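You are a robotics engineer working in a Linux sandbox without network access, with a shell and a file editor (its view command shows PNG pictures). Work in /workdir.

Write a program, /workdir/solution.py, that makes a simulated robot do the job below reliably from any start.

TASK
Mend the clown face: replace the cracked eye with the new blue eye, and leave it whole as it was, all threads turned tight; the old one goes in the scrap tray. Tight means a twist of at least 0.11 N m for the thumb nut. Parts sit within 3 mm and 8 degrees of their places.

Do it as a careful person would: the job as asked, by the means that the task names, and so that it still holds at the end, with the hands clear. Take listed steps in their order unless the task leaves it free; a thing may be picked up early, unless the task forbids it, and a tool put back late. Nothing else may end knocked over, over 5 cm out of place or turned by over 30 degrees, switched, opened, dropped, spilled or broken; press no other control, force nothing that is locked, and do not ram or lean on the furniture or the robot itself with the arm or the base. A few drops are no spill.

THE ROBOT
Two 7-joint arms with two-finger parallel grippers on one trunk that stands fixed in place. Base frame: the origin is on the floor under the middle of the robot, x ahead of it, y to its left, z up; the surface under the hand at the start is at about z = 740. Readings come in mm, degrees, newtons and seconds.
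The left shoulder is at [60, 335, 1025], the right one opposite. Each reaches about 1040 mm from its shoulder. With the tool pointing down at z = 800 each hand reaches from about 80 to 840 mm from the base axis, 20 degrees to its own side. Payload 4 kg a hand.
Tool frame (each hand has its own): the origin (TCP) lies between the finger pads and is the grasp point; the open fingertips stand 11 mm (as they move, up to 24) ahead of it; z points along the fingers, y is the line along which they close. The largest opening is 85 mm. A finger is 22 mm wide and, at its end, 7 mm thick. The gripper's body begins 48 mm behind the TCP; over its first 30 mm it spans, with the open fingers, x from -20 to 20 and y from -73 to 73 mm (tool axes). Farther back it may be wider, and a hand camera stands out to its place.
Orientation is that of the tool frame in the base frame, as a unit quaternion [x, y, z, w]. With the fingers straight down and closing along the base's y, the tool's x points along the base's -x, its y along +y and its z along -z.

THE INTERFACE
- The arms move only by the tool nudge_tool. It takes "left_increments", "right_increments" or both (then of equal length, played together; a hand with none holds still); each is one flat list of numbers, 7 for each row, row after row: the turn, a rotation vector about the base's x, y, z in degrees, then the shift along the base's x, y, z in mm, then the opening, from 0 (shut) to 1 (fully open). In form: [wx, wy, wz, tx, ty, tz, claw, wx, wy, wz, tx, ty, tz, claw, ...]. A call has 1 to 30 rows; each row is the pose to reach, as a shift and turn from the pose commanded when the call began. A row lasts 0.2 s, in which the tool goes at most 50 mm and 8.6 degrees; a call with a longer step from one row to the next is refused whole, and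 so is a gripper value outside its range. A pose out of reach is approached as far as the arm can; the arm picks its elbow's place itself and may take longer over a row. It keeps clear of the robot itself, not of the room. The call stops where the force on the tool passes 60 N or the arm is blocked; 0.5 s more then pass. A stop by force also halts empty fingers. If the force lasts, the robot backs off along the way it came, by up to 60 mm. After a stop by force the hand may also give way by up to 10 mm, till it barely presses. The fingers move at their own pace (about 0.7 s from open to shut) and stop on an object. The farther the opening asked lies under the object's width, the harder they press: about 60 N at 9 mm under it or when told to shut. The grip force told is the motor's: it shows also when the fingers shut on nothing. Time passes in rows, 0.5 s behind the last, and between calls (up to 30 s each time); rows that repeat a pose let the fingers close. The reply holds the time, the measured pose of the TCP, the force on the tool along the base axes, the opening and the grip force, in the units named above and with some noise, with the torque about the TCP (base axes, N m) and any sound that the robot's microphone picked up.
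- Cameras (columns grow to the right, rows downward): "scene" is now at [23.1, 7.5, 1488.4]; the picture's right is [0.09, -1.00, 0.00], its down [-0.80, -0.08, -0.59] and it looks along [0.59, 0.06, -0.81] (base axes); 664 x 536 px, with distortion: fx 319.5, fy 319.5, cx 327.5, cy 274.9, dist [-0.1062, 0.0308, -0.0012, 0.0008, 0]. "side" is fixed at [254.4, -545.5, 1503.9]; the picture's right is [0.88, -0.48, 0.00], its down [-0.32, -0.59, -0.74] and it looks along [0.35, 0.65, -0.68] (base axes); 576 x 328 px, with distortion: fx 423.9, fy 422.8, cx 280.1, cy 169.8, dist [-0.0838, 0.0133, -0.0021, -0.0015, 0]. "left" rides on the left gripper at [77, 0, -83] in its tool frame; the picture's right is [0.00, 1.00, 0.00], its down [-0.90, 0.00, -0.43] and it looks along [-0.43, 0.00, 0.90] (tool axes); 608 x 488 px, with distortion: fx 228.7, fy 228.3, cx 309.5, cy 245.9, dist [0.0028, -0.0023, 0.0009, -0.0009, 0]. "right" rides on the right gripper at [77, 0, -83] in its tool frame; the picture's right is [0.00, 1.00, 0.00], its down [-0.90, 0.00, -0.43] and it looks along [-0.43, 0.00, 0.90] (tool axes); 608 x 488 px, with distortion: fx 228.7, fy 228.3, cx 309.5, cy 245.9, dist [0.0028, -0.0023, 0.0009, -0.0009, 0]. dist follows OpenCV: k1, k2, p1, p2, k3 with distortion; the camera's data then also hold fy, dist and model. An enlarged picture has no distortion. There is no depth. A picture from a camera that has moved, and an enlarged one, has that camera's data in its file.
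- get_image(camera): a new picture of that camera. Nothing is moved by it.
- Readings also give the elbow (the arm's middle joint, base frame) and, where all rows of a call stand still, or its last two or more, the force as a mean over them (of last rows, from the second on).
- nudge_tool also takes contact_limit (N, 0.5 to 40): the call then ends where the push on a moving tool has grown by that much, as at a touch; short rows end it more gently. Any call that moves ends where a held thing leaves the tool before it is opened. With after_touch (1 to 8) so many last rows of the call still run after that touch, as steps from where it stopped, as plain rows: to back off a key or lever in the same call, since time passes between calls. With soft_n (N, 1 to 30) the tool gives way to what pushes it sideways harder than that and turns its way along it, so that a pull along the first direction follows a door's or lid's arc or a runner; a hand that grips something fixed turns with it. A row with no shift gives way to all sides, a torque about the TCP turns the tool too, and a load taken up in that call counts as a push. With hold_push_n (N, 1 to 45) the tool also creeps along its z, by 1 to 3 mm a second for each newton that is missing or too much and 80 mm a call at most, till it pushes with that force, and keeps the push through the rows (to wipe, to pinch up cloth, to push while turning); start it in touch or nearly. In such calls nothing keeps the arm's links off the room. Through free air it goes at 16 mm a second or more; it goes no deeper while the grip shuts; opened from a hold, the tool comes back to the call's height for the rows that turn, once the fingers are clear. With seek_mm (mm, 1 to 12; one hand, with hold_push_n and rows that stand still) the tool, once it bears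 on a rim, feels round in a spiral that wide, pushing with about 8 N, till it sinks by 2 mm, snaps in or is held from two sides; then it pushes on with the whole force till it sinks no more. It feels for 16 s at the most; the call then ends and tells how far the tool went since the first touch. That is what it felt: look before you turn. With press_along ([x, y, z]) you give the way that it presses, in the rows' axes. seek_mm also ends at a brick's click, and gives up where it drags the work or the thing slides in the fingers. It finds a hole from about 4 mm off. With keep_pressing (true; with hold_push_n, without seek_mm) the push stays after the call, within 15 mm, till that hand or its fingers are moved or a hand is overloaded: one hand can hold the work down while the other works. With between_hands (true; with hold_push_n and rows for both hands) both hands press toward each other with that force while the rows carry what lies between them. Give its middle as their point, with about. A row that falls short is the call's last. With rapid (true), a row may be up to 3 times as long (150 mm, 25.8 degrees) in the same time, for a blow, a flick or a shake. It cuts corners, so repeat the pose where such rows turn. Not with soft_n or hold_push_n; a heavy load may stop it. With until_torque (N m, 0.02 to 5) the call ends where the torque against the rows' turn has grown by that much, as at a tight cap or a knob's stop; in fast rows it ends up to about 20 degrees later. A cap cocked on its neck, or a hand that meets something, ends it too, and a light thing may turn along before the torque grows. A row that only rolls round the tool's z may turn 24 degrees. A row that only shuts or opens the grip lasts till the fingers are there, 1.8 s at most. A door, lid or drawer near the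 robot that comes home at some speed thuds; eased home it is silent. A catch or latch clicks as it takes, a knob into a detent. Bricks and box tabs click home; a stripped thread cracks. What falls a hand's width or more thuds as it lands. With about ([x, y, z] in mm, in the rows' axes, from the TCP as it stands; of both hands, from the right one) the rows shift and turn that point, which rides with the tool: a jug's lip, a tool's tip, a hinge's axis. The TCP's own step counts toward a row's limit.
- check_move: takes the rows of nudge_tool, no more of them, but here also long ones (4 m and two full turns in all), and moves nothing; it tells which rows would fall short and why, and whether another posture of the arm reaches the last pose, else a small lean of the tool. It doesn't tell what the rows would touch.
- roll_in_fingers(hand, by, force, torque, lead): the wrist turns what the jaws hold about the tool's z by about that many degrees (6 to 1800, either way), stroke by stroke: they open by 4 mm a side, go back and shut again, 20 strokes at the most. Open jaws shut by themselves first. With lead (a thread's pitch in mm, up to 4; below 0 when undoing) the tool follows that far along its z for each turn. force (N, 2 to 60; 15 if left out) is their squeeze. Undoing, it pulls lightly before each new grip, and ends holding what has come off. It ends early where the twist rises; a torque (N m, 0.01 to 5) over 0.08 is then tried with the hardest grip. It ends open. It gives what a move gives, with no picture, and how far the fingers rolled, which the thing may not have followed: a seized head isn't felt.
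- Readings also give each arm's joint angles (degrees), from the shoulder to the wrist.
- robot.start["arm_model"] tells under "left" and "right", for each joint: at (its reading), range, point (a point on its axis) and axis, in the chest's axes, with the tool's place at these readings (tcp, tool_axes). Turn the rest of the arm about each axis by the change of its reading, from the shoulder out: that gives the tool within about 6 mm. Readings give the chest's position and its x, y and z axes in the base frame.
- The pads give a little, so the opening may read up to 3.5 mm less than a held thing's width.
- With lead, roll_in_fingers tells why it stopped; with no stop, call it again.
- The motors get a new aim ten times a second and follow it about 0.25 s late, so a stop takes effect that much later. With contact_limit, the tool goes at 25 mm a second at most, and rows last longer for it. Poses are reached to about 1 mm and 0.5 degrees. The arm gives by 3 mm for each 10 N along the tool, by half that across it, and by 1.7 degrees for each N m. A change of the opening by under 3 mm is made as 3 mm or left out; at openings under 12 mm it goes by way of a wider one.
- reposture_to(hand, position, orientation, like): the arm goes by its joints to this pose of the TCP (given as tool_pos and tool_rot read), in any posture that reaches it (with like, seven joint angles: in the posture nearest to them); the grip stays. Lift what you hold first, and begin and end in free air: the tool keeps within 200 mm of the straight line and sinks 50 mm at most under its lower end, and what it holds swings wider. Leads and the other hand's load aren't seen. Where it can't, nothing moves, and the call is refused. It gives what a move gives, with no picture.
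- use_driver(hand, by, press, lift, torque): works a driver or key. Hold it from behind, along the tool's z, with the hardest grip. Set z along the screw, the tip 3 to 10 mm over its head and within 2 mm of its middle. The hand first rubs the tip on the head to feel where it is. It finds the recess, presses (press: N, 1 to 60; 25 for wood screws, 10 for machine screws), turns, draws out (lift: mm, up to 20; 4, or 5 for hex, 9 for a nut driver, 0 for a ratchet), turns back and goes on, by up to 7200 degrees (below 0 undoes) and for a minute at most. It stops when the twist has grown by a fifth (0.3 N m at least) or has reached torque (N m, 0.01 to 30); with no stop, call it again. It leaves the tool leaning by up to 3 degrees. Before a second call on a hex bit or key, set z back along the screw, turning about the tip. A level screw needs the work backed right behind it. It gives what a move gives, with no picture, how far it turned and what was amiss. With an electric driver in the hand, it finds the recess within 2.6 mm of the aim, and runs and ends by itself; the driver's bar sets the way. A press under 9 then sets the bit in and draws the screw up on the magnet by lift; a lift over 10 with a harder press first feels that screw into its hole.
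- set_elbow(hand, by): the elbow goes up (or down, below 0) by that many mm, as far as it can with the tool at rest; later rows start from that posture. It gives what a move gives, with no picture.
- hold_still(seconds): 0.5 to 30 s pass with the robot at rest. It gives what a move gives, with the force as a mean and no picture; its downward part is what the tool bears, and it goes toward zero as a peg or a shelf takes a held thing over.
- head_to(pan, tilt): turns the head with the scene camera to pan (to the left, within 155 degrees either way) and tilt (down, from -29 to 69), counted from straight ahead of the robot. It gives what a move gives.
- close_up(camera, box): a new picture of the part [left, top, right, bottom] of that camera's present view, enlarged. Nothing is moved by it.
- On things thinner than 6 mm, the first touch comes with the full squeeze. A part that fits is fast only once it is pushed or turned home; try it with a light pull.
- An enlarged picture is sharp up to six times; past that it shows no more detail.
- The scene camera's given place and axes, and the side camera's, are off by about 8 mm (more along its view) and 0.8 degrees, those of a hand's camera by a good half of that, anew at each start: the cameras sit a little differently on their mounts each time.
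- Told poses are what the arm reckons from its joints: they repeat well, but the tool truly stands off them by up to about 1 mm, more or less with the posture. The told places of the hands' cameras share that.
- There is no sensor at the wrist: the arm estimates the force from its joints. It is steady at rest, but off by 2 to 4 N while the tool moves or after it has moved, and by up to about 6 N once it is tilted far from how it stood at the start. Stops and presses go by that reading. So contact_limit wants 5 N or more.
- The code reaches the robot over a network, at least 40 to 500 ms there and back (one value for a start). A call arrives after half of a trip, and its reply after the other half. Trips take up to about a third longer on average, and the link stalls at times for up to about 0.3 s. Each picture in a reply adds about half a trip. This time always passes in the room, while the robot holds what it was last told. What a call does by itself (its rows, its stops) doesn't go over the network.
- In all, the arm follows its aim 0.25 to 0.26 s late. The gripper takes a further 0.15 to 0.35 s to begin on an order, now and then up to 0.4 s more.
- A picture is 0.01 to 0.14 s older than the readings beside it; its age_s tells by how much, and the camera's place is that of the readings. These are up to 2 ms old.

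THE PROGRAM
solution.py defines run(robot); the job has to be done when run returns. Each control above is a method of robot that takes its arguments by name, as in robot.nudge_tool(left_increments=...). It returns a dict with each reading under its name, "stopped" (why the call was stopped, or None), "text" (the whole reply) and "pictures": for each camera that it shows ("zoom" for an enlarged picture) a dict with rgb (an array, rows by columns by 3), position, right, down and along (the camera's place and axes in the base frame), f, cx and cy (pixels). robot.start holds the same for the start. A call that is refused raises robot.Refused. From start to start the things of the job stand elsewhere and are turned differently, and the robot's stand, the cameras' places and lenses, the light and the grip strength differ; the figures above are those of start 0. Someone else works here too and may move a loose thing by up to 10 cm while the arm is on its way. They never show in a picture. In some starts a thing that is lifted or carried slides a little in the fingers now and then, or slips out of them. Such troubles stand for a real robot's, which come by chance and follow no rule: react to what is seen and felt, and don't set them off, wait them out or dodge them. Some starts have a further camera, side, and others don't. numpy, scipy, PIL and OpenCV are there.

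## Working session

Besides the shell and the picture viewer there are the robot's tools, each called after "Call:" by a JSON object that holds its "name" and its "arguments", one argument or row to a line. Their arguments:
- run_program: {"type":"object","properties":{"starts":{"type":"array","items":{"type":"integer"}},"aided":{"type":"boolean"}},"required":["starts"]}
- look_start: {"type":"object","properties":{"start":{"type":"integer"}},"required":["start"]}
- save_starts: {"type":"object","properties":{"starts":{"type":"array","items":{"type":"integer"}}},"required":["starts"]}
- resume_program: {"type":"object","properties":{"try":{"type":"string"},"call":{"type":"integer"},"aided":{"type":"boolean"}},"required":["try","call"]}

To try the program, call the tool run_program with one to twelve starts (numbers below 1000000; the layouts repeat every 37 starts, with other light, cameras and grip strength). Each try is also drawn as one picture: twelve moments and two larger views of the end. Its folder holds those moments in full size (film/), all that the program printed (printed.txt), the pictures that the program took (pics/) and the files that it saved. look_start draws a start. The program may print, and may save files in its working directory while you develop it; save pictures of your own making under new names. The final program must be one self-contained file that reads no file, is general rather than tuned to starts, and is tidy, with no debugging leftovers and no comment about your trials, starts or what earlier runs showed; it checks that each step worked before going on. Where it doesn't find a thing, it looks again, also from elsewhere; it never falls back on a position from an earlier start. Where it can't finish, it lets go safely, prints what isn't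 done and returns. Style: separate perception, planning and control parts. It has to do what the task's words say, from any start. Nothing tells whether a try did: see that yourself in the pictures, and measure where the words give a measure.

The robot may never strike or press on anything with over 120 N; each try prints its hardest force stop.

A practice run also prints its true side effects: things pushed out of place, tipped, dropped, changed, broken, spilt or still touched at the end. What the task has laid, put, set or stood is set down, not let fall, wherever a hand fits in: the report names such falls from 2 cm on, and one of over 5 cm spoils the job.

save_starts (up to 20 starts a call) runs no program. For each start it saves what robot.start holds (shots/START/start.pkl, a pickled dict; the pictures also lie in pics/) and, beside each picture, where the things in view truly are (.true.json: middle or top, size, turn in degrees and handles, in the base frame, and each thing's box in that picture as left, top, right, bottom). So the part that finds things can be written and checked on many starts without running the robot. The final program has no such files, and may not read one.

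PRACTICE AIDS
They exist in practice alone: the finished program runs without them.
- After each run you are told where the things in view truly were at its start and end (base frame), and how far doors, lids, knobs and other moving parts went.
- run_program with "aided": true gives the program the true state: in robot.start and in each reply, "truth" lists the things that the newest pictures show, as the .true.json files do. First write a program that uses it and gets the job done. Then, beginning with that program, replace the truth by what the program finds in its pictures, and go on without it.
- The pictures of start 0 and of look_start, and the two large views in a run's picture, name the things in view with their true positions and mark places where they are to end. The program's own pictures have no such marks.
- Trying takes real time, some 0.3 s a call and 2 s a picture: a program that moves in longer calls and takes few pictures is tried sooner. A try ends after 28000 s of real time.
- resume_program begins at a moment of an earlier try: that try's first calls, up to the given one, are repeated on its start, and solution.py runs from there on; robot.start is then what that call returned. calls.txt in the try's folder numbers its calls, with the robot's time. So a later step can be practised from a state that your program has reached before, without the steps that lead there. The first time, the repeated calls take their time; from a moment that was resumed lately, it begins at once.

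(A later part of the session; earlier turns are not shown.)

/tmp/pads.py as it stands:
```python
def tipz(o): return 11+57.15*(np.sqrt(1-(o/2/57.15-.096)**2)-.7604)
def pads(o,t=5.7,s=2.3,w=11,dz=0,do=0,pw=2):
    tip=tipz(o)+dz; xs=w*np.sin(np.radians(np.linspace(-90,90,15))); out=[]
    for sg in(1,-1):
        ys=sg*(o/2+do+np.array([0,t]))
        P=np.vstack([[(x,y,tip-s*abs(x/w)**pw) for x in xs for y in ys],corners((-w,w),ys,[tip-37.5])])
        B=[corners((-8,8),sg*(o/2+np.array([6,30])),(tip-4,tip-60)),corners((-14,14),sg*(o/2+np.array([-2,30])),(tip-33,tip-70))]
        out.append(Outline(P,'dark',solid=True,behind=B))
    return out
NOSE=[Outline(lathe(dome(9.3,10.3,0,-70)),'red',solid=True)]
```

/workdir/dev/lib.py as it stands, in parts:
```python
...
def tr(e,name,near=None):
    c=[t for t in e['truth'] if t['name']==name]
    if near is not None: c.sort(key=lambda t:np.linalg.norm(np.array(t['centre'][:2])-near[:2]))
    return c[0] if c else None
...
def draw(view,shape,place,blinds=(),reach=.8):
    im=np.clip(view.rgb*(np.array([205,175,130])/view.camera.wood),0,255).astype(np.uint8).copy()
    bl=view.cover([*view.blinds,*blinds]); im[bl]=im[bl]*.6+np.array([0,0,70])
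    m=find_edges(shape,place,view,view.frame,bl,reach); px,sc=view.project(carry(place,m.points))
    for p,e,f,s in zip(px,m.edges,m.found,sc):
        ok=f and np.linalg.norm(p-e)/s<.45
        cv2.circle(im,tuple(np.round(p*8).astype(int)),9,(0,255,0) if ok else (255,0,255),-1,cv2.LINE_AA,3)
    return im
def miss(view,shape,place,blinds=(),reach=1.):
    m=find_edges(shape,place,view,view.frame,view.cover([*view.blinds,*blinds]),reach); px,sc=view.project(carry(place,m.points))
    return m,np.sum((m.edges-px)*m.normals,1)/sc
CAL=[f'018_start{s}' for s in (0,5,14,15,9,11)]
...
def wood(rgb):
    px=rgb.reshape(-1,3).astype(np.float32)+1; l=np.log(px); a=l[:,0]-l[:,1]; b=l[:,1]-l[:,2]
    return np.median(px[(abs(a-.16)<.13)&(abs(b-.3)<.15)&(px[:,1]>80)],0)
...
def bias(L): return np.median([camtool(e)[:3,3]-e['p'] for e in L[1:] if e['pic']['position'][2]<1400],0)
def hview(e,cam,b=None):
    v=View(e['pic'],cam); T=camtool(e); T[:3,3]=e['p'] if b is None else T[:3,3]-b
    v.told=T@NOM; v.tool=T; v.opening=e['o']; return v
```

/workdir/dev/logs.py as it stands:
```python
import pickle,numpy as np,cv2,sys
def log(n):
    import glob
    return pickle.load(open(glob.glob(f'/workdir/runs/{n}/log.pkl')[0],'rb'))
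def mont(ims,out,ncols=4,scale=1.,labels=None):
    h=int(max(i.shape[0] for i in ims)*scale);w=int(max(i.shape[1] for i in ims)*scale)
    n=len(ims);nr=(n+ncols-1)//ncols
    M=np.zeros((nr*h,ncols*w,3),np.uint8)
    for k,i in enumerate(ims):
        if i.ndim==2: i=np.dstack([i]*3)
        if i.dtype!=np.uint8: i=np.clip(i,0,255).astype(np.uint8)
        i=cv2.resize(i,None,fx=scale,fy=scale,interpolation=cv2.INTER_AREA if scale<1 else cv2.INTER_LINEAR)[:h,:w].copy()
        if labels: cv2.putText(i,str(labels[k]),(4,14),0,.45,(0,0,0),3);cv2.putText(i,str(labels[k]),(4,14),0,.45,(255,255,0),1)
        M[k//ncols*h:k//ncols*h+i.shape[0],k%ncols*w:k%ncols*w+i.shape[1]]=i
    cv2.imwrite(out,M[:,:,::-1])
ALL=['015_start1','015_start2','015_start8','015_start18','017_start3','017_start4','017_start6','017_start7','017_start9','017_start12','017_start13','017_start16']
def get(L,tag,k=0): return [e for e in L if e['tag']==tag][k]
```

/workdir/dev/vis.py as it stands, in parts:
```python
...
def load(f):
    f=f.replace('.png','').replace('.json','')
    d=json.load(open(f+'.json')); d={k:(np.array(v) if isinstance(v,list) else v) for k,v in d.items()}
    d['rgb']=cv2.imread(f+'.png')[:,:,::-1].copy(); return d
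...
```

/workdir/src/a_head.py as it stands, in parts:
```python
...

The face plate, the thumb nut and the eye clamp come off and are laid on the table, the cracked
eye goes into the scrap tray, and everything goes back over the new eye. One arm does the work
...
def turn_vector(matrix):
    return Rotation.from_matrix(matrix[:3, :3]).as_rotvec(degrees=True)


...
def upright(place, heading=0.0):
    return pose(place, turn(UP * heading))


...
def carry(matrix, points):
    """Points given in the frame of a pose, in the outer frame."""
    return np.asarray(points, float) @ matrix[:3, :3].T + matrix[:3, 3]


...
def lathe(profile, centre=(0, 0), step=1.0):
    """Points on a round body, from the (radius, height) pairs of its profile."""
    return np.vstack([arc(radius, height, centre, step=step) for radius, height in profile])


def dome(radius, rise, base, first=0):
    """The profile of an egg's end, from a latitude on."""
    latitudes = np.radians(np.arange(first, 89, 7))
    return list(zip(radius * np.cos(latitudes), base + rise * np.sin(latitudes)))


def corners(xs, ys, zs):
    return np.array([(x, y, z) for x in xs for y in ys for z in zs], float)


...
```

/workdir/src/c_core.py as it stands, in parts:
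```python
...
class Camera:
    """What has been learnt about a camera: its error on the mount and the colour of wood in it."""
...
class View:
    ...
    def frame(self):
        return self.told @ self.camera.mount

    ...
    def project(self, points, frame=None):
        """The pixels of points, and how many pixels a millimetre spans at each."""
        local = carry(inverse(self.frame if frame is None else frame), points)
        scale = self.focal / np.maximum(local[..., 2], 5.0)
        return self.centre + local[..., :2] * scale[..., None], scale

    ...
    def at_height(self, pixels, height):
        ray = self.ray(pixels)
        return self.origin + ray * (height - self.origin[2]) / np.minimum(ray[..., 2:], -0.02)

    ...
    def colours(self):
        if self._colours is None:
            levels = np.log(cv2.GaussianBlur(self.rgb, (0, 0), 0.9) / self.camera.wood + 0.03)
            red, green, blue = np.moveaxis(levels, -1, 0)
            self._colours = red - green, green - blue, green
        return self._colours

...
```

```bash
cd /workdir && cat > /tmp/t1.py <<'E'
exec(open('/workdir/dev/lib.py').read())
exec(open('/tmp/pads.py').read())
M=pickle.load(open('/tmp/mounts.pkl','rb'))
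def pad(o,p):
    dz,do,w,t,r,dx=p; tip=tipz(o)+dz; out=[]
    a=np.radians(np.linspace(0,90,6)); prof=np.c_[w-r+r*np.cos(a),tip-r+r*np.sin(a)]
    prof=np.vstack([prof,prof*[-1,1],[[w,tip-37.5],[-w,tip-37.5]]])
    for sg in(1,-1):
        P=np.array([(x+dx,sg*(o/2+do+y),z) for x,z in prof for y in(0,t)])
        B=[corners((-8.5,8.5),sg*(o/2+np.array([7,30])),(tip-6,tip-60)),corners((-14,14),sg*(o/2+np.array([-2,30])),(tip-33,tip-70))]
        out.append(Outline(P,'dark',solid=True,behind=B))
    return out
def sd(v,shape,place,edges):
    px,sc=v.project(carry(place,shape.points)); h=cv2.convexHull(px.astype(np.float32))
    return np.array([cv2.pointPolygonTest(h,tuple(map(float,e)),True) for e in edges])/sc.mean()
ims=[]
for n in CAL:
  L=log(n); cam=Camera(); cam.wood=wood(L[1]['pic']['rgb']); cam.mount,b=M[n]
  for idx in ([2],[3],[4],[5]):
    p=np.array([-1,0,11,6,2,0.]); V=[hview(L[i],cam,b) for i in idx]
    for reach in (2.5,1.5,1,.8):
        E=[]
        for v in V:
            for k in (0,1):
                m,ms=miss(v,pad(v.opening,p)[k:k+1],v.tool,reach=reach); ok=m.found&(abs(ms)<reach); E.append((v,k,m.edges[ok]))
        fun=lambda p:np.concatenate([sd(v,pad(v.opening,p)[k],v.tool,e) for v,k,e in E])
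        r0=fun(p); J=np.array([(fun(p+.1*w)-r0)/.1 for w in np.eye(6)]).T; W=1/np.sqrt(1+(r0/(.3*reach))**2)
        prior=np.array([.1,.1,30,.1,.1,.1]); p=p-np.linalg.lstsq(np.vstack([J*W[:,None],np.diag(prior)]),np.r_[r0*W,np.zeros(6)],rcond=None)[0]
    print(n,V[0].opening,p,r0.std().round(2))
    if n==CAL[0] and idx[0] in(2,5):
        v=V[0]; im=draw(v,pad(v.opening,p),v.tool); ims.append(cv2.resize(np.clip(im[80:420,:304]*1.8,0,255).astype(np.uint8),None,fx=2.4,fy=2.4))
mont(ims,'m0.png',2)
E
time python3 /tmp/t1.py
```

```text
018_start0 85.3 [ 3.27  0.99 11.    6.8   4.57 -1.37] 0.09
018_start0 60.5 [ 2.77  0.46 11.    6.66  4.67 -0.94] 0.09
018_start0 40.3 [ 2.83  0.4  11.    6.72  4.54 -1.08] 0.08
018_start0 24.5 [ 1.66  0.04 11.    6.56  4.84 -0.17] 0.03
018_start5 85.0 [ 3.8   1.54 11.    7.18  3.97 -2.27] 0.13
018_start5 60.5 [ 3.35  0.69 11.    6.93  4.01 -1.7 ] 0.09
018_start5 40.6 [ 4.76  0.68 11.    7.1   3.38 -2.82] 0.07
018_start5 24.6 [ 3.88  0.29 11.    6.94  3.28 -2.32] 0.06
018_start14 85.3 [ 2.97  0.43 11.    6.62  4.87 -0.72] 0.09
018_start14 60.5 [ 2.98  0.23 11.    6.6   4.86 -0.75] 0.06
018_start14 40.5 [ 1.25 -0.17 11.    6.43  5.31  0.53] 0.04
018_start14 24.5 [-3.27 -0.54 11.    6.1   5.58  3.56] 0.15
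018_start15 85.2 [ 0.22 -0.01 11.    6.39  5.27  0.4 ] 0.08
018_start15 60.4 [ 0.34 -0.01 11.    6.44  5.3   0.21] 0.04
018_start15 40.4 [ 0.06 -0.05 11.    6.46  5.39  0.32] 0.08
018_start15 24.4 [ 0.98  0.12 11.    6.52  5.16 -0.42] 0.17
018_start9 85.1 [-0.63 -1.16 11.    5.84  6.13  3.1 ] 0.11
018_start9 60.4 [-0.64 -0.83 11.    6.    6.11  2.79] 0.1
018_start9 40.3 [-1.55 -0.65 11.    6.02  6.5   3.38] 0.06
018_start9 24.3 [-1.56 -0.35 11.    6.13  6.31  3.22] 0.08
018_start11 85.3 [-2.85 -1.91 11.    5.49  6.59  4.04] 0.17
018_start11 60.5 [-2.72 -1.36 11.    5.7   7.25  3.87] 0.12
018_start11 40.5 [-2.66 -0.83 11.    5.97  6.79  3.36] 0.09
018_start11 24.3 [-1.28 -0.25 11.    6.22  6.24  2.17] 0.13
real	0m1.420s
user	0m1.429s
sys	0m0.137s
```

View /workdir/m0.png

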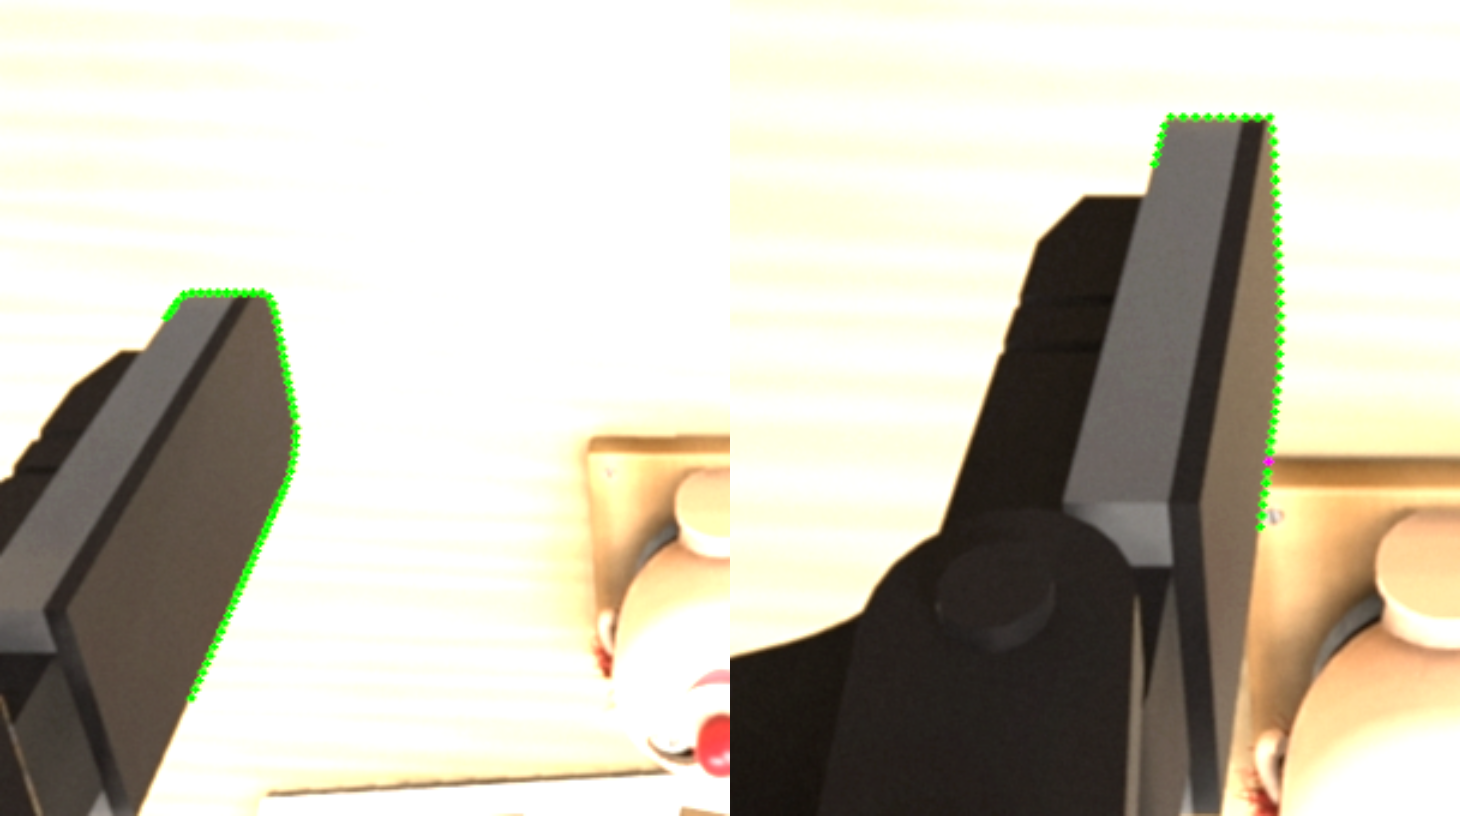

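```bash
cd /workdir && cat > /tmp/pads.py <<'E'
def tipz(o): return 11+57.15*(np.sqrt(1-(o/2/57.15-.096)**2)-.7604)
def pad(o,p=(.4,0,11,6.5,5.2,0)):
    dz,do,w,t,r,dx=p; tip=tipz(o)+dz; out=[]
    a=np.radians(np.linspace(0,90,6)); prof=np.c_[w-r+r*np.cos(a),tip-r+r*np.sin(a)]
    prof=np.vstack([prof,prof*[-1,1],[[w,tip-37.5],[-w,tip-37.5]]])
    for sg in(1,-1):
        P=np.array([(x+dx,sg*(o/2+do+y),z) for x,z in prof for y in(0,t)])
        B=[corners((-8.5,8.5),sg*(o/2+np.array([7,30])),(tip-6,tip-60)),corners((-14,14),sg*(o/2+np.array([-2,30])),(tip-33,tip-70))]
        out.append(Outline(P,'dark',solid=True,behind=B))
    return out
NOSE=[Outline(lathe(dome(9.5,11,0,-70)),'red',solid=True)]
def hand(o):
    tip=tipz(o); S=[]
    for sg in (1,-1):
        S.append(corners((-11.5,11.5),sg*(o/2+np.array([-.5,7])),(tip+1,tip-38)))
        S.append(corners((-8,8),sg*(o/2+np.array([5,14])),(tip-6,tip-45)))
    return S
E
cat > /tmp/t1.py <<'E'
exec(open('/workdir/dev/lib.py').read())
exec(open('/tmp/pads.py').read())
M=pickle.load(open('/tmp/mounts.pkl','rb'))
for n in CAL:
  L=log(n); cam=Camera(); cam.wood=wood(L[1]['pic']['rgb']); cam.mount,b=M[n]; out=[]
  for i in (2,7,3,4,5):
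    v=hview(L[i],cam,b); f=fit(pad(v.opening),v.tool,[v],(0,)*6,2,mount_slack=(5,5,8,0,0,0)); out.append(f'{(f.mount[:3,3]-cam.mount[:3,3])} {f.score:.2f}')
  print(n,' | '.join(out))
  H=np.array(tr(L[0],'face plate')['centre'],float)*[1,1,0]
  V=[hview(e,cam,b) for e in L if e['tag']=='calib']
  for v in V: v.blinds=[carry(v.tool,s) for s in hand(v.opening)]
  A=[hview(L[i],cam,b) for i in (2,4)]
  for fs in (1,.995,1.005):
    for v in V+A: v.focal=v.focal*fs
    g=upright(H+[-8,0,833.4])
    f=fit(NOSE,g,V,(3,3,3,0,0,0),3,mount_slack=(4,4,6,1,1,1),anchors=[(v,pad(v.opening),v.tool) for v in A])
    old=cam.mount; cam.mount=f.mount
    ms=np.concatenate([(lambda m,s:s[m.found])(*miss(v,NOSE,f.place)) for v in V]); mf=np.concatenate([(lambda m,s:s[m.found])(*miss(v,pad(v.opening),v.tool)) for v in A]); cam.mount=old
    print('    joint',fs,f.place[:3,3]-H,f.mount[:3,3]-cam.mount[:3,3],turn_vector(f.mount),round(f.score,3),ms.std().round(3),ms.mean().round(3),mf.std().round(3))
    for v in V+A: v.focal=v.focal/fs
E
time python3 /tmp/t1.py
```

```text
018_start0 [ 0.07  0.81 -0.45] 0.99 | [ 0.07  0.81 -0.43] 0.99 | [ 0.09  0.66 -0.69] 0.97 | [ 0.05  0.68 -0.13] 0.98 | [ 0.04  0.57 -0.86] 0.96
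    joint 1 [ -8.32   0.05 834.68] [ 0.09  0.68 -0.66] [ 0.1   0.42 -0.42] 0.997 0.165 0.014 0.105
    joint 0.995 [ -8.32   0.06 834.72] [ 0.1   0.76 -0.05] [ 0.13  0.42 -0.41] 0.996 0.159 0.016 0.109
    joint 1.005 [ -8.32   0.04 834.63] [ 0.08  0.61 -1.26] [ 0.08  0.42 -0.42] 0.989 0.171 0.016 0.138
018_start5 [-0.13  0.55  0.2 ] 0.97 | [-0.12  0.56  0.25] 0.97 | [-0.08  0.47 -0.57] 0.97 | [-0.08  0.4  -0.92] 1.00 | [-0.07  0.37 -1.11] 0.99
    joint 1 [ -7.83  -0.27 834.33] [-0.07  0.54 -0.2 ] [0.64 0.77 0.02] 0.971 0.204 0.008 0.146
    joint 0.995 [ -7.84  -0.26 834.39] [-0.09  0.59  0.41] [0.66 0.79 0.03] 0.969 0.207 0.008 0.119
    joint 1.005 [ -7.83  -0.27 834.27] [-0.05  0.47 -0.87] [0.62 0.76 0.02] 0.97 0.199 0.012 0.154
018_start14 [ 0.08  0.83 -1.37] 0.95 | [ 0.07  0.84 -1.35] 0.95 | [ 0.06  0.71 -1.64] 0.95 | [ 0.02  0.64 -1.72] 1.00 | [ 0.02  0.59 -1.84] 0.96
    joint 1 [ -7.78  -0.31 835.04] [ 0.04  0.78 -1.41] [ 0.21 -0.08  0.09] 0.986 0.153 0.015 0.097
    joint 0.995 [ -7.78  -0.31 835.08] [ 0.04  0.87 -0.74] [ 0.24 -0.08  0.1 ] 0.986 0.153 0.012 0.104
    joint 1.005 [ -7.77  -0.31 834.99] [ 0.04  0.69 -2.1 ] [ 0.18 -0.08  0.1 ] 0.984 0.152 0.014 0.072
018_start15 [-0.01  0.24  0.3 ] 0.95 | [-0.03  0.2  -0.11] 0.95 | [-0.    0.12  0.1 ] 1.00 | [-0.02  0.03  0.15] 1.00 | [-0.    0.02  0.27] 1.00
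    joint 1 [ -9.15   0.85 833.56] [-0.04  0.12  0.16] [ 0.05  0.05 -0.07] 0.955 0.201 0.022 0.139
    joint 0.995 [ -9.15   0.85 833.59] [-0.01  0.2   0.79] [ 0.08  0.04 -0.05] 0.952 0.202 0.02 0.129
    joint 1.005 [ -9.15   0.85 833.53] [-0.06  0.05 -0.47] [ 0.02  0.06 -0.09] 0.958 0.202 0.02 0.139
018_start9 [-0.12  1.25 -0.88] 0.96 | [-0.11  1.24 -0.85] 0.96 | [-0.1   1.09 -1.23] 0.96 | [-0.12  1.07 -0.84] 1.00 | [-0.1   1.08 -0.51] 0.98
    joint 1 [ -7.41   0.25 835.38] [-0.07  1.17 -1.16] [-0.51 -0.3  -0.47] 0.976 0.188 0.033 0.168
    joint 0.995 [ -7.42   0.26 835.43] [-0.07  1.25 -0.55] [-0.48 -0.3  -0.46] 0.975 0.19 0.033 0.148
    joint 1.005 [ -7.4    0.25 835.33] [-0.07  1.07 -1.76] [-0.55 -0.3  -0.48] 0.978 0.192 0.033 0.171
018_start11 [-0.12  0.7  -0.79] 0.99 | [-0.12  0.68 -1.21] 0.99 | [-0.09  0.63 -1.16] 0.91 | [-0.08  0.52 -1.18] 0.95 | [-0.04  0.56 -0.26] 0.87
    joint 1 [ -7.86   0.27 834.61] [-0.11  0.61 -0.94] [-0.4  -0.08  0.28] 0.99 0.14 0.025 0.119
    joint 0.995 [ -7.86   0.27 834.67] [-0.1   0.69 -0.29] [-0.37 -0.08  0.3 ] 0.991 0.14 0.023 0.118
    joint 1.005 [ -7.85   0.28 834.56] [-0.11  0.54 -1.58] [-0.42 -0.08  0.28] 0.987 0.145 0.028 0.111
real	0m5.161s
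user	0m5.044s
sys	0m0.242s
```

```bash
cd /workdir && cat > /tmp/cal.py <<'E'
exec(open('/workdir/dev/lib.py').read())
exec(open('/tmp/pads.py').read())
out={}
for n in ALL:
  L=log(n); cam=Camera(); cam.wood=wood(L[1]['pic']['rgb']); best=None
  H=np.array(tr(L[0],'face plate')['centre'],float)*[1,1,0]
  for b in (None,bias(L)):
    cam.mount=np.eye(4)
    A=[hview(get(L,t),cam,b) for t in('survey','set thumb nut')]
    cam.mount=fit(pad(A[0].opening),A[0].tool,A[:1],(0,)*6,12,mount_slack=(5,5,8,.01,.01,.5)).mount
    V=[hview(e,cam,b) for e in L if e['tag']=='calib']
    for v in V: v.blinds=[carry(v.tool,s) for s in hand(v.opening)]
    g=upright(H+[-8,0,834.4])
    for r in (4,1.5):
        f=fit(NOSE,g,V,(3,3,3,0,0,0),r,mount_slack=(4,4,6,1,1,1),anchors=[(v,pad(v.opening),v.tool) for v in A]); cam.mount=f.mount; g=f.place
    ms=np.concatenate([(lambda m,s:s[m.found])(*miss(v,NOSE,f.place)) for v in V])
    print(n,b is None,f.place[:3,3]-H,f.mount[:3,3],turn_vector(f.mount),round(f.score,3),ms.std().round(3))
    if best is None or ms.std()<best[0]: best=(ms.std(),f.mount,b,H,f.place[:3,3],cam.wood)
  out[n]=best[1:]
pickle.dump(out,open('/workdir/dev/cal.pkl','wb'))
E
time python3 /tmp/cal.py
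cat >> dev/lib.py <<'E'
class Run:
    def __init__(s,n):
        s.n=n; s.L=log(n); s.cam=Camera(); s.cam.mount,s.b,s.H,s.nose,s.cam.wood=pickle.load(open('/workdir/dev/cal.pkl','rb'))[n]
    def v(s,tag,k=0):
        e=s.L[tag] if isinstance(tag,int) else get(s.L,tag,k); v=hview(e,s.cam,s.b); v.e=e
        v.blinds=[carry(v.tool,x) for x in hand_solids(v.opening)]; return v
E
```

```text
015_start1 True [ -8.15  -0.42 835.27] [-1.64 -2.92 -1.58] [ 0.16 -0.48 -0.14] 0.914 0.268
015_start1 False [ -8.18  -0.36 835.07] [-1.83 -2.6  -1.77] [ 0.33 -0.41 -0.01] 0.978 0.164
015_start2 True [ -8.19   0.27 834.53] [-0.09  4.07  7.61] [-0.21  0.36 -0.42] 0.955 0.213
015_start2 False [ -8.16   0.03 834.1 ] [0.32 4.27 7.72] [-0.08  0.15 -0.47] 0.991 0.134
015_start8 True [ -7.81   0.2  834.27] [-2.36 -5.69  4.26] [ 0.43 -0.12 -0.41] 0.85 0.32
015_start8 False [ -7.71   0.24 834.94] [-2.73 -6.53  4.47] [-0.02  0.05 -0.45] 0.983 0.156
015_start18 True [ -7.37   0.67 834.97] [ 0.34 -2.91 -9.88] [-0.02  0.62 -0.67] 0.929 0.269
015_start18 False [ -7.5    0.42 834.47] [ 1.16 -2.7  -9.92] [ 0.15  0.31 -0.52] 0.94 0.242
017_start3 True [ -8.54   0.61 834.39] [ 3.64 -0.37 -2.24] [ 0.11 -0.03 -0.38] 0.871 0.367
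017_start3 False [ -8.72   0.44 834.55] [ 3.78 -0.06 -2.26] [ 0.24 -0.09 -0.43] 0.955 0.213
017_start4 True [ -7.03   0.93 834.93] [ 5.08  1.97 -6.41] [ 0.13  0.02 -0.01] 0.965 0.156
017_start4 False [ -7.07   0.69 835.21] [ 5.96  2.12 -6.14] [ 0.17 -0.3   0.25] 0.967 0.138
017_start6 True [ -7.8    0.17 834.89] [-2.52  4.11  3.45] [-0.72  0.2  -0.05] 0.93 0.227
017_start6 False [ -7.76   0.24 834.24] [-1.87  4.83  2.92] [-0.34 -0.04  0.14] 0.988 0.133
017_start7 True [ -7.75   0.13 835.08] [ 4.99 -5.59  5.4 ] [ 0.18 -0.88  0.43] 0.937 0.212
017_start7 False [ -7.71   0.03 835.23] [ 5.33 -5.74  5.28] [ 0.13 -1.02  0.44] 0.974 0.15
017_start9 True [ -7.29   0.25 835.08] [-5.07 -1.54  7.04] [-0.4   0.38 -1.1 ] 0.861 0.334
017_start9 False [ -7.37   0.06 834.94] [-3.62 -1.54  6.86] [-0.33 -0.14 -0.6 ] 0.978 0.158
017_start12 True [ -8.4   -0.33 835.37] [0.77 0.04 1.53] [ 0.08 -0.56  0.36] 0.963 0.17
017_start12 False [ -8.24  -0.21 834.6 ] [-0.16 -0.17  1.52] [ 0.03 -0.31  0.04] 0.974 0.162
017_start13 True [ -7.52  -0.54 834.34] [-5.06  2.46  5.74] [-0.72  0.41 -0.34] 0.918 0.255
017_start13 False [ -7.59  -0.58 834.32] [-4.91  2.59  5.66] [-0.6   0.35 -0.23] 0.987 0.163
017_start16 True [ -8.04   0.01 834.85] [-5.35 -4.18 -8.4 ] [ 0.24 -0.58  0.04] 0.946 0.222
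017_start16 False [ -7.97   0.03 834.7 ] [-5.82 -4.05 -8.33] [ 0.29 -0.44 -0.13] 0.977 0.166
real	0m9.818s
user	0m8.668s
sys	0m0.837s
```

```bash
cd /workdir && cat > src/b_shapes.py <<'E'
# An outline is a closed curve, or the silhouette of a convex solid, with a material inside it
# (outside, if the sign is negative). It is seen only while the part's top faces the camera by at
# least the cosine `facing`, and only where the solids listed in `behind` don't cover it.
Outline = namedtuple('Outline', 'points material sign solid facing behind',
                     defaults=(1, False, -2.0, ()))

CAMERA_PLACE = np.array([77.0, 0.0, -83.0])


def tip_reach(opening):
    """How far the fingertips stand ahead of the TCP: the fingers swing on links as they close."""
    return 11.4 + 57.15 * (np.sqrt(1 - (opening / 114.3 - 0.096) ** 2) - 0.7604)


def pad_solid(opening, side):
    tip = tip_reach(opening)
    bend = np.radians(np.linspace(0, 90, 6))
    edge = np.vstack([np.c_[5.8 + 5.2 * np.cos(bend), tip - 5.2 + 5.2 * np.sin(bend)],
                      [11, tip - 37.5]])
    return np.array([(way * x, side * (opening / 2 + y), z)
                     for x, z in edge for way in (1, -1) for y in (0, 6.5)])


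def link_solids(opening, side):
    """The back of a finger and the two links that carry it."""
    tip, half = tip_reach(opening), opening / 2
    return [corners((-8, 8), side * np.array([half + 7, half + 14.5]), (tip - 7, tip - 45)),
            np.vstack([corners((-14, 14), side * np.array([half + 3, half + 20]), [tip - 35]),
                       corners((-20, 20), side * np.array([half + 1, half + 12]), [tip - 50]),
                       corners((-20, 20), side * np.array([6, 20]), [-75])]),
            np.vstack([corners((-12, 12), side * np.array([half + 10, half + 30]), [tip - 41]),
                       corners((-12, 12), side * np.array([half + 20, half + 35]), [tip - 52]),
                       corners((-12, 12), side * np.array([48, 68]), [-85])])]


def hand_solids(opening):
    """Convex solids that hold all that the hand's camera sees of the hand, in the tool frame."""
    solids = [corners((-30, 30), (-40, 40), (-62, -80))]
    for side in (1, -1):
        solids += [pad_solid(opening - 0.8, side), pad_solid(opening + 2, side),
                   *link_solids(opening, side)]
    return solids


def pad_outlines(opening):
    return [Outline(pad_solid(opening, side), 'dark', solid=True,
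                    behind=link_solids(opening, side)) for side in (1, -1)]
E
cat > /tmp/t1.py <<'E'
exec(open('/workdir/dev/lib.py').read())
def rect(v,c,half,z,k=8):
    g=np.arange(-half*k,half*k)/k; X,Y=np.meshgrid(-g,-g,indexing='ij'); P=np.dstack([X+c[0],Y+c[1],0*X+z]); px=v.project(P)[0].astype(np.float32)
    im=cv2.remap(np.clip(v.rgb*(np.array([205,175,130])/v.camera.wood),0,255).astype(np.uint8),px[...,0],px[...,1],cv2.INTER_CUBIC)
    im=(255*(im/255.)**.7).astype(np.uint8)
    for t in range(-half//10*10,half+1,10):
        u=int((half-t)*k); im[u:u+1,::4]=(0,255,0); im[::4,u:u+1]=(0,255,0); cv2.putText(im,str(t),(2,u),0,.4,(0,0,255)); cv2.putText(im,str(t),(u,10),0,.4,(0,0,255))
    return im
r=Run('015_start2'); ims=[]
v=r.v('look eye clamp',1); t=tr(v.e,'eye clamp'); print(t); ims.append(rect(v,t['centre'],40,749,10))
v=r.v('look eye clamp',0); ims.append(rect(v,r.H+[-3,0,0],40,802,10))
for v in (r.v('survey'),r.v(35)):
    im=np.clip(v.rgb*1.6,0,255).astype(np.uint8).copy()
    for k,s in enumerate(v.blinds):
        px=v.project(s)[0]; cv2.polylines(im,[cv2.convexHull(np.round(px).astype(np.int32))],True,(0,255,0),1)
    ims.append(im[200:])
mont(ims[:2],'m0.png',2); mont(ims[2:],'m1.png',2)
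E
python3 /tmp/t1.py
```

```text
{'name': 'eye clamp', 'centre': [456.0, -14.0, 744.0], 'size': [64.0, 53.0, 9.0], 'yaw': -91.0, 'tilt': 0, 'foot_top_z': [740.0, 749.0]}
```

View /workdir/m0.png

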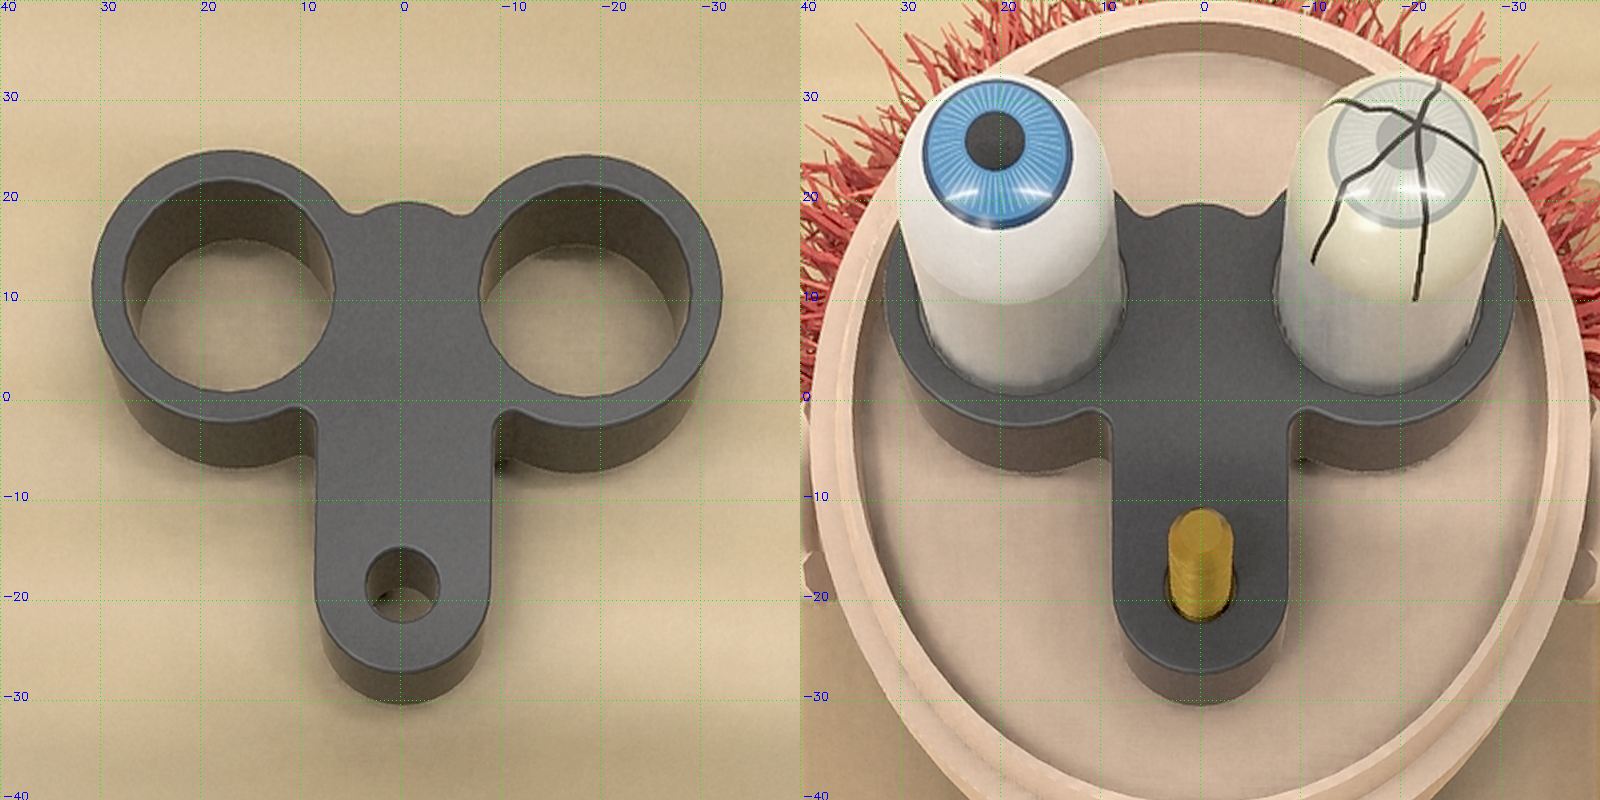

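View /workdir/m1.png

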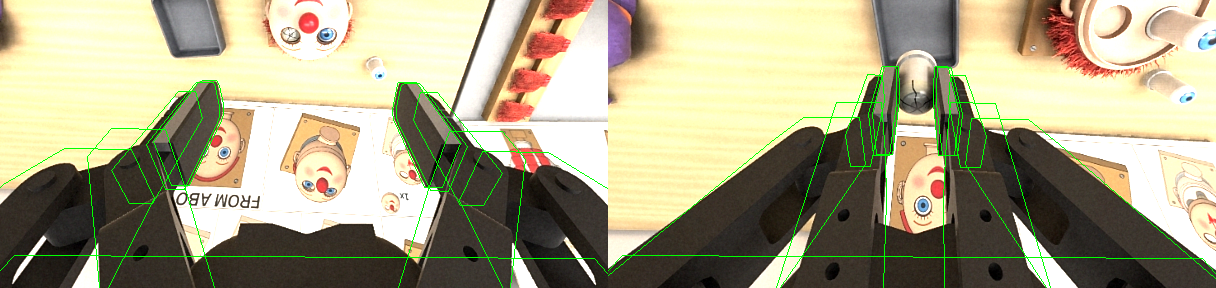

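```bash
cd /workdir && cat > /tmp/t1.py <<'E'
exec(open('/workdir/dev/lib.py').read())
ims=[]
for n,tags in (('015_start2',['look blue eye','look cracked eye','set face plate','over thumb nut']),('017_start9',['look blue eye','eyes','look eye clamp','survey'])):
    r=Run(n)
    for t in tags:
        v=r.v(t); a,b,l=v.colours
        ims.append((np.clip(v.rgb*(np.array([205,175,130])/v.camera.wood),0,255),128+a*250,128+b*250))
mont([x[k] for g in (ims[:4],ims[4:]) for k in range(3) for x in g],'m0.png',4,.55)
E
python3 /tmp/t1.py
```

```text
(no output)
```

View /workdir/m0.png

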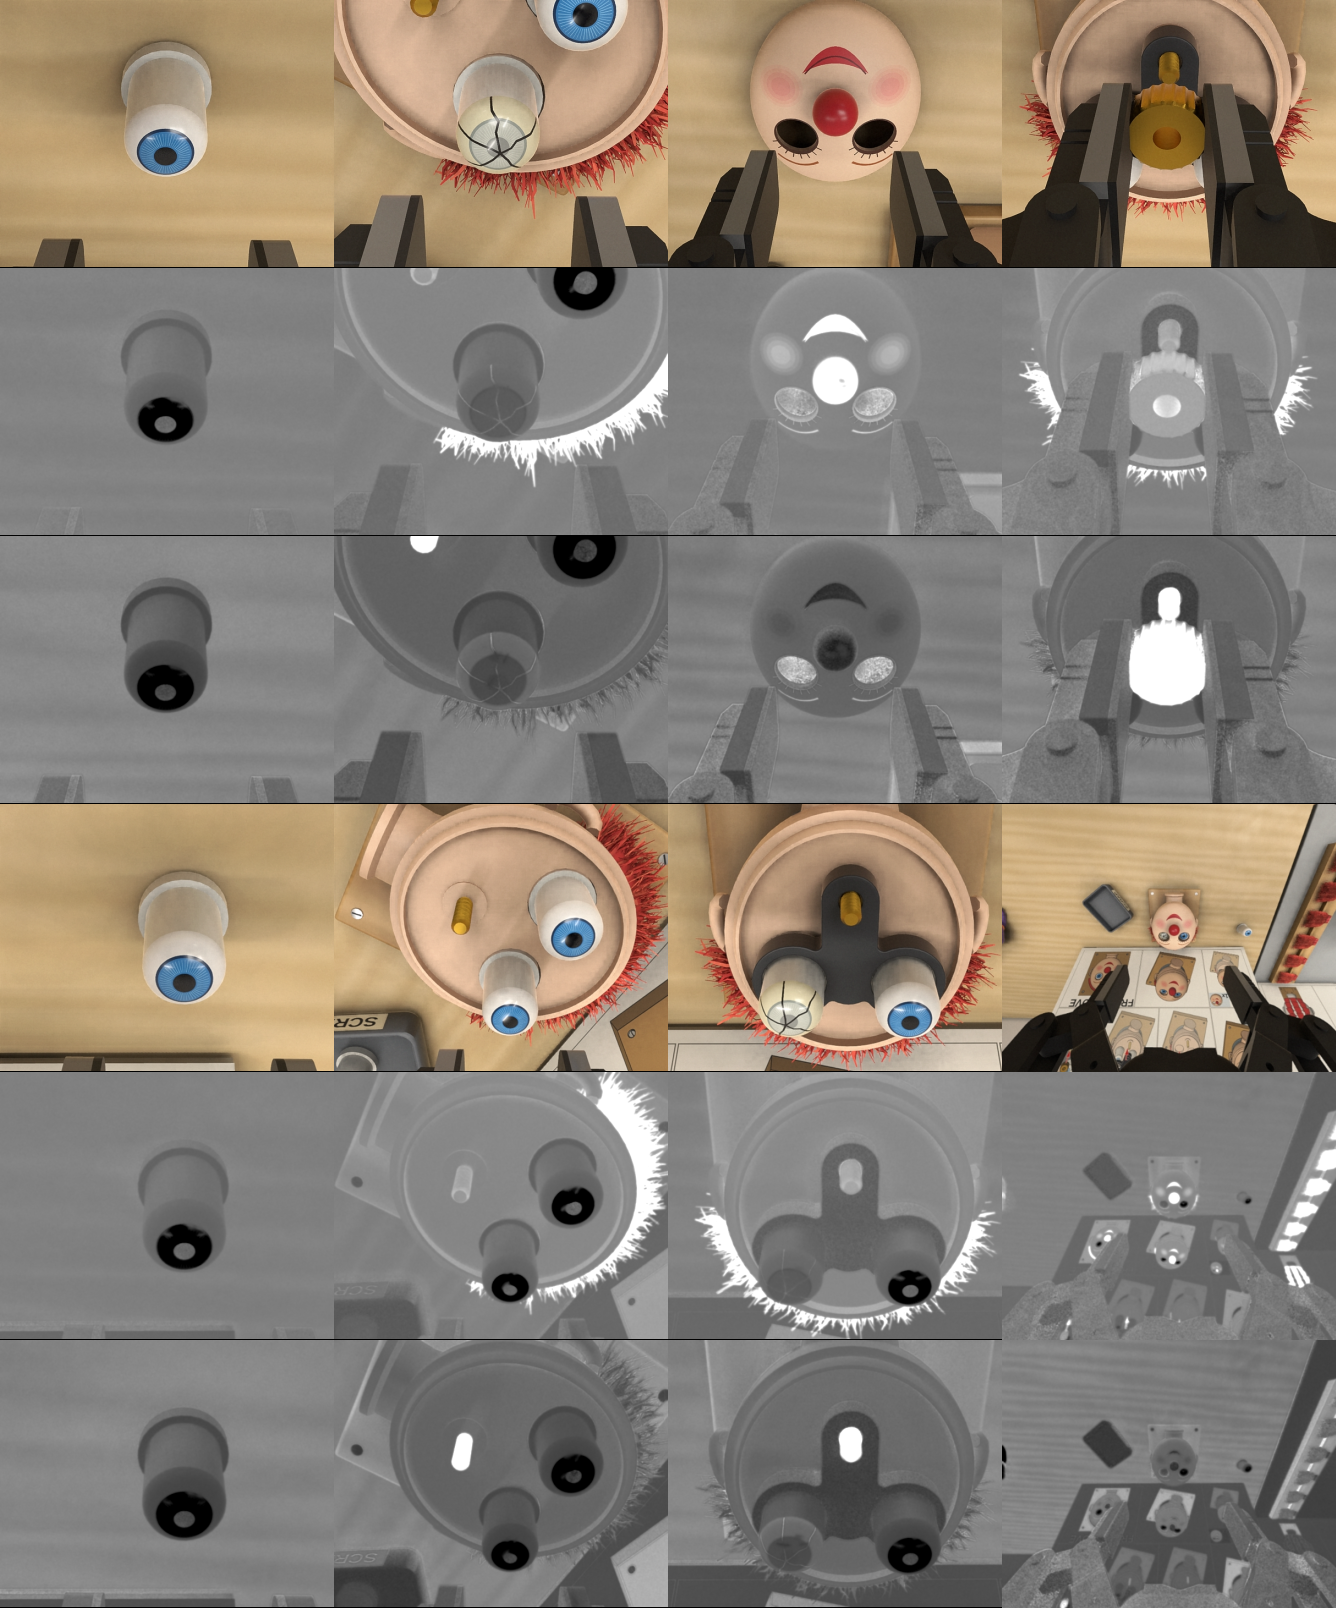

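```bash
cd /workdir && sed -i 's/corners((-30, 30), (-40, 40), (-62, -80))/corners((-30, 30), (-55, 55), (-54, -80))/' src/b_shapes.py && cat > /tmp/t1.py <<'E'
exec(open('/workdir/dev/lib.py').read())
def mouthmask(v,nose):
    m=(v.colours[0]>.55).astype(np.uint8); n,lab,st,ce=cv2.connectedComponentsWithStats(m)
    px=v.project(nose+[-19,0,-14])[0]; k=1+np.argmin(np.linalg.norm(ce[1:]-px,axis=1)+1000*(st[1:,4]<200))
    c=max(cv2.findContours((lab==k).astype(np.uint8),cv2.RETR_EXTERNAL,cv2.CHAIN_APPROX_NONE)[0],key=len)[:,0].astype(float); return c
for n in ALL[:5]:
    r=Run(n); V=[r.v('calib',k) for k in (1,3,4,5,7)]; C=[mouthmask(v,r.nose) for v in V]
    # features: leftmost, rightmost, front-middle, back-middle
    F=[]
    for v,c in zip(V,C):
        P=v.at_height(c,r.nose[2]-15)-r.nose; mid=np.abs(P[:,1]-(P[:,1].max()+P[:,1].min())/2)<.4
        ids=[np.argmax(P[:,1]+.5*P[:,0]),np.argmin(P[:,1]-.5*P[:,0]),np.flatnonzero(mid)[np.argmin(P[mid,0])],np.flatnonzero(mid)[np.argmax(P[mid,0])]]; F.append(v.ray(c[ids]))
    for j in range(4):
        A=sum(np.eye(3)-np.outer(f[j],f[j]) for f in F); b=sum((np.eye(3)-np.outer(f[j],f[j]))@v.origin for f,v in zip(F,V)); print(np.linalg.solve(A,b)-r.nose,end=' ')
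    print()
def rect(v,c,half,zf,k=8):
    g=np.arange(-half*k,half*k)/k; X,Y=np.meshgrid(-g,-g,indexing='ij'); P=np.dstack([X+c[0],Y+c[1],zf(X,Y)]); px=v.project(P)[0].astype(np.float32)
    im=cv2.remap(np.clip(v.rgb*(np.array([205,175,130])/v.camera.wood),0,255).astype(np.uint8),px[...,0],px[...,1],cv2.INTER_CUBIC)
    for t in range(-half//10*10,half+1,10):
        u=int((half-t)*k); im[u:u+1,::4]=(0,155,0); im[::4,u:u+1]=(0,155,0); cv2.putText(im,str(t),(2,u),0,.4,(0,0,255)); cv2.putText(im,str(t),(u,10),0,.4,(0,0,255))
    return im
r=Run(ALL[1]); c=r.nose+[7.9,0,-42.6]; zf=lambda X,Y:c[2]+4+30*np.sqrt(np.clip(1-(X/47)**2-(Y/42)**2,0,1))
mont([rect(r.v('calib',k),c,50,zf,6) for k in (1,3,5)],'m0.png',3)
E
python3 /tmp/t1.py
```

```text
[-14.37  12.46 -11.52] [-14.15 -12.75 -11.41] [-23.95   0.22 -12.85] [-17.86  -0.44 -11.4 ] 
[-14.2   12.76 -11.39] [-13.95 -13.08 -11.46] [-24.32  -0.17 -11.96] [-17.73  -0.24 -11.19] 
[-14.3   12.43 -11.42] [-14.17 -12.63 -11.39] [-24.26  -0.12 -12.16] [-17.56  -0.26 -11.68] 
[-14.8   12.35 -11.21] [-14.16 -12.71 -11.71] [-24.22   0.17 -12.71] [-18.09  -0.42 -11.04] 
[-14.19  12.68 -11.42] [-14.05 -12.88 -11.31] [-24.29  -0.12 -12.18] [-17.69  -0.25 -11.3 ] 
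```

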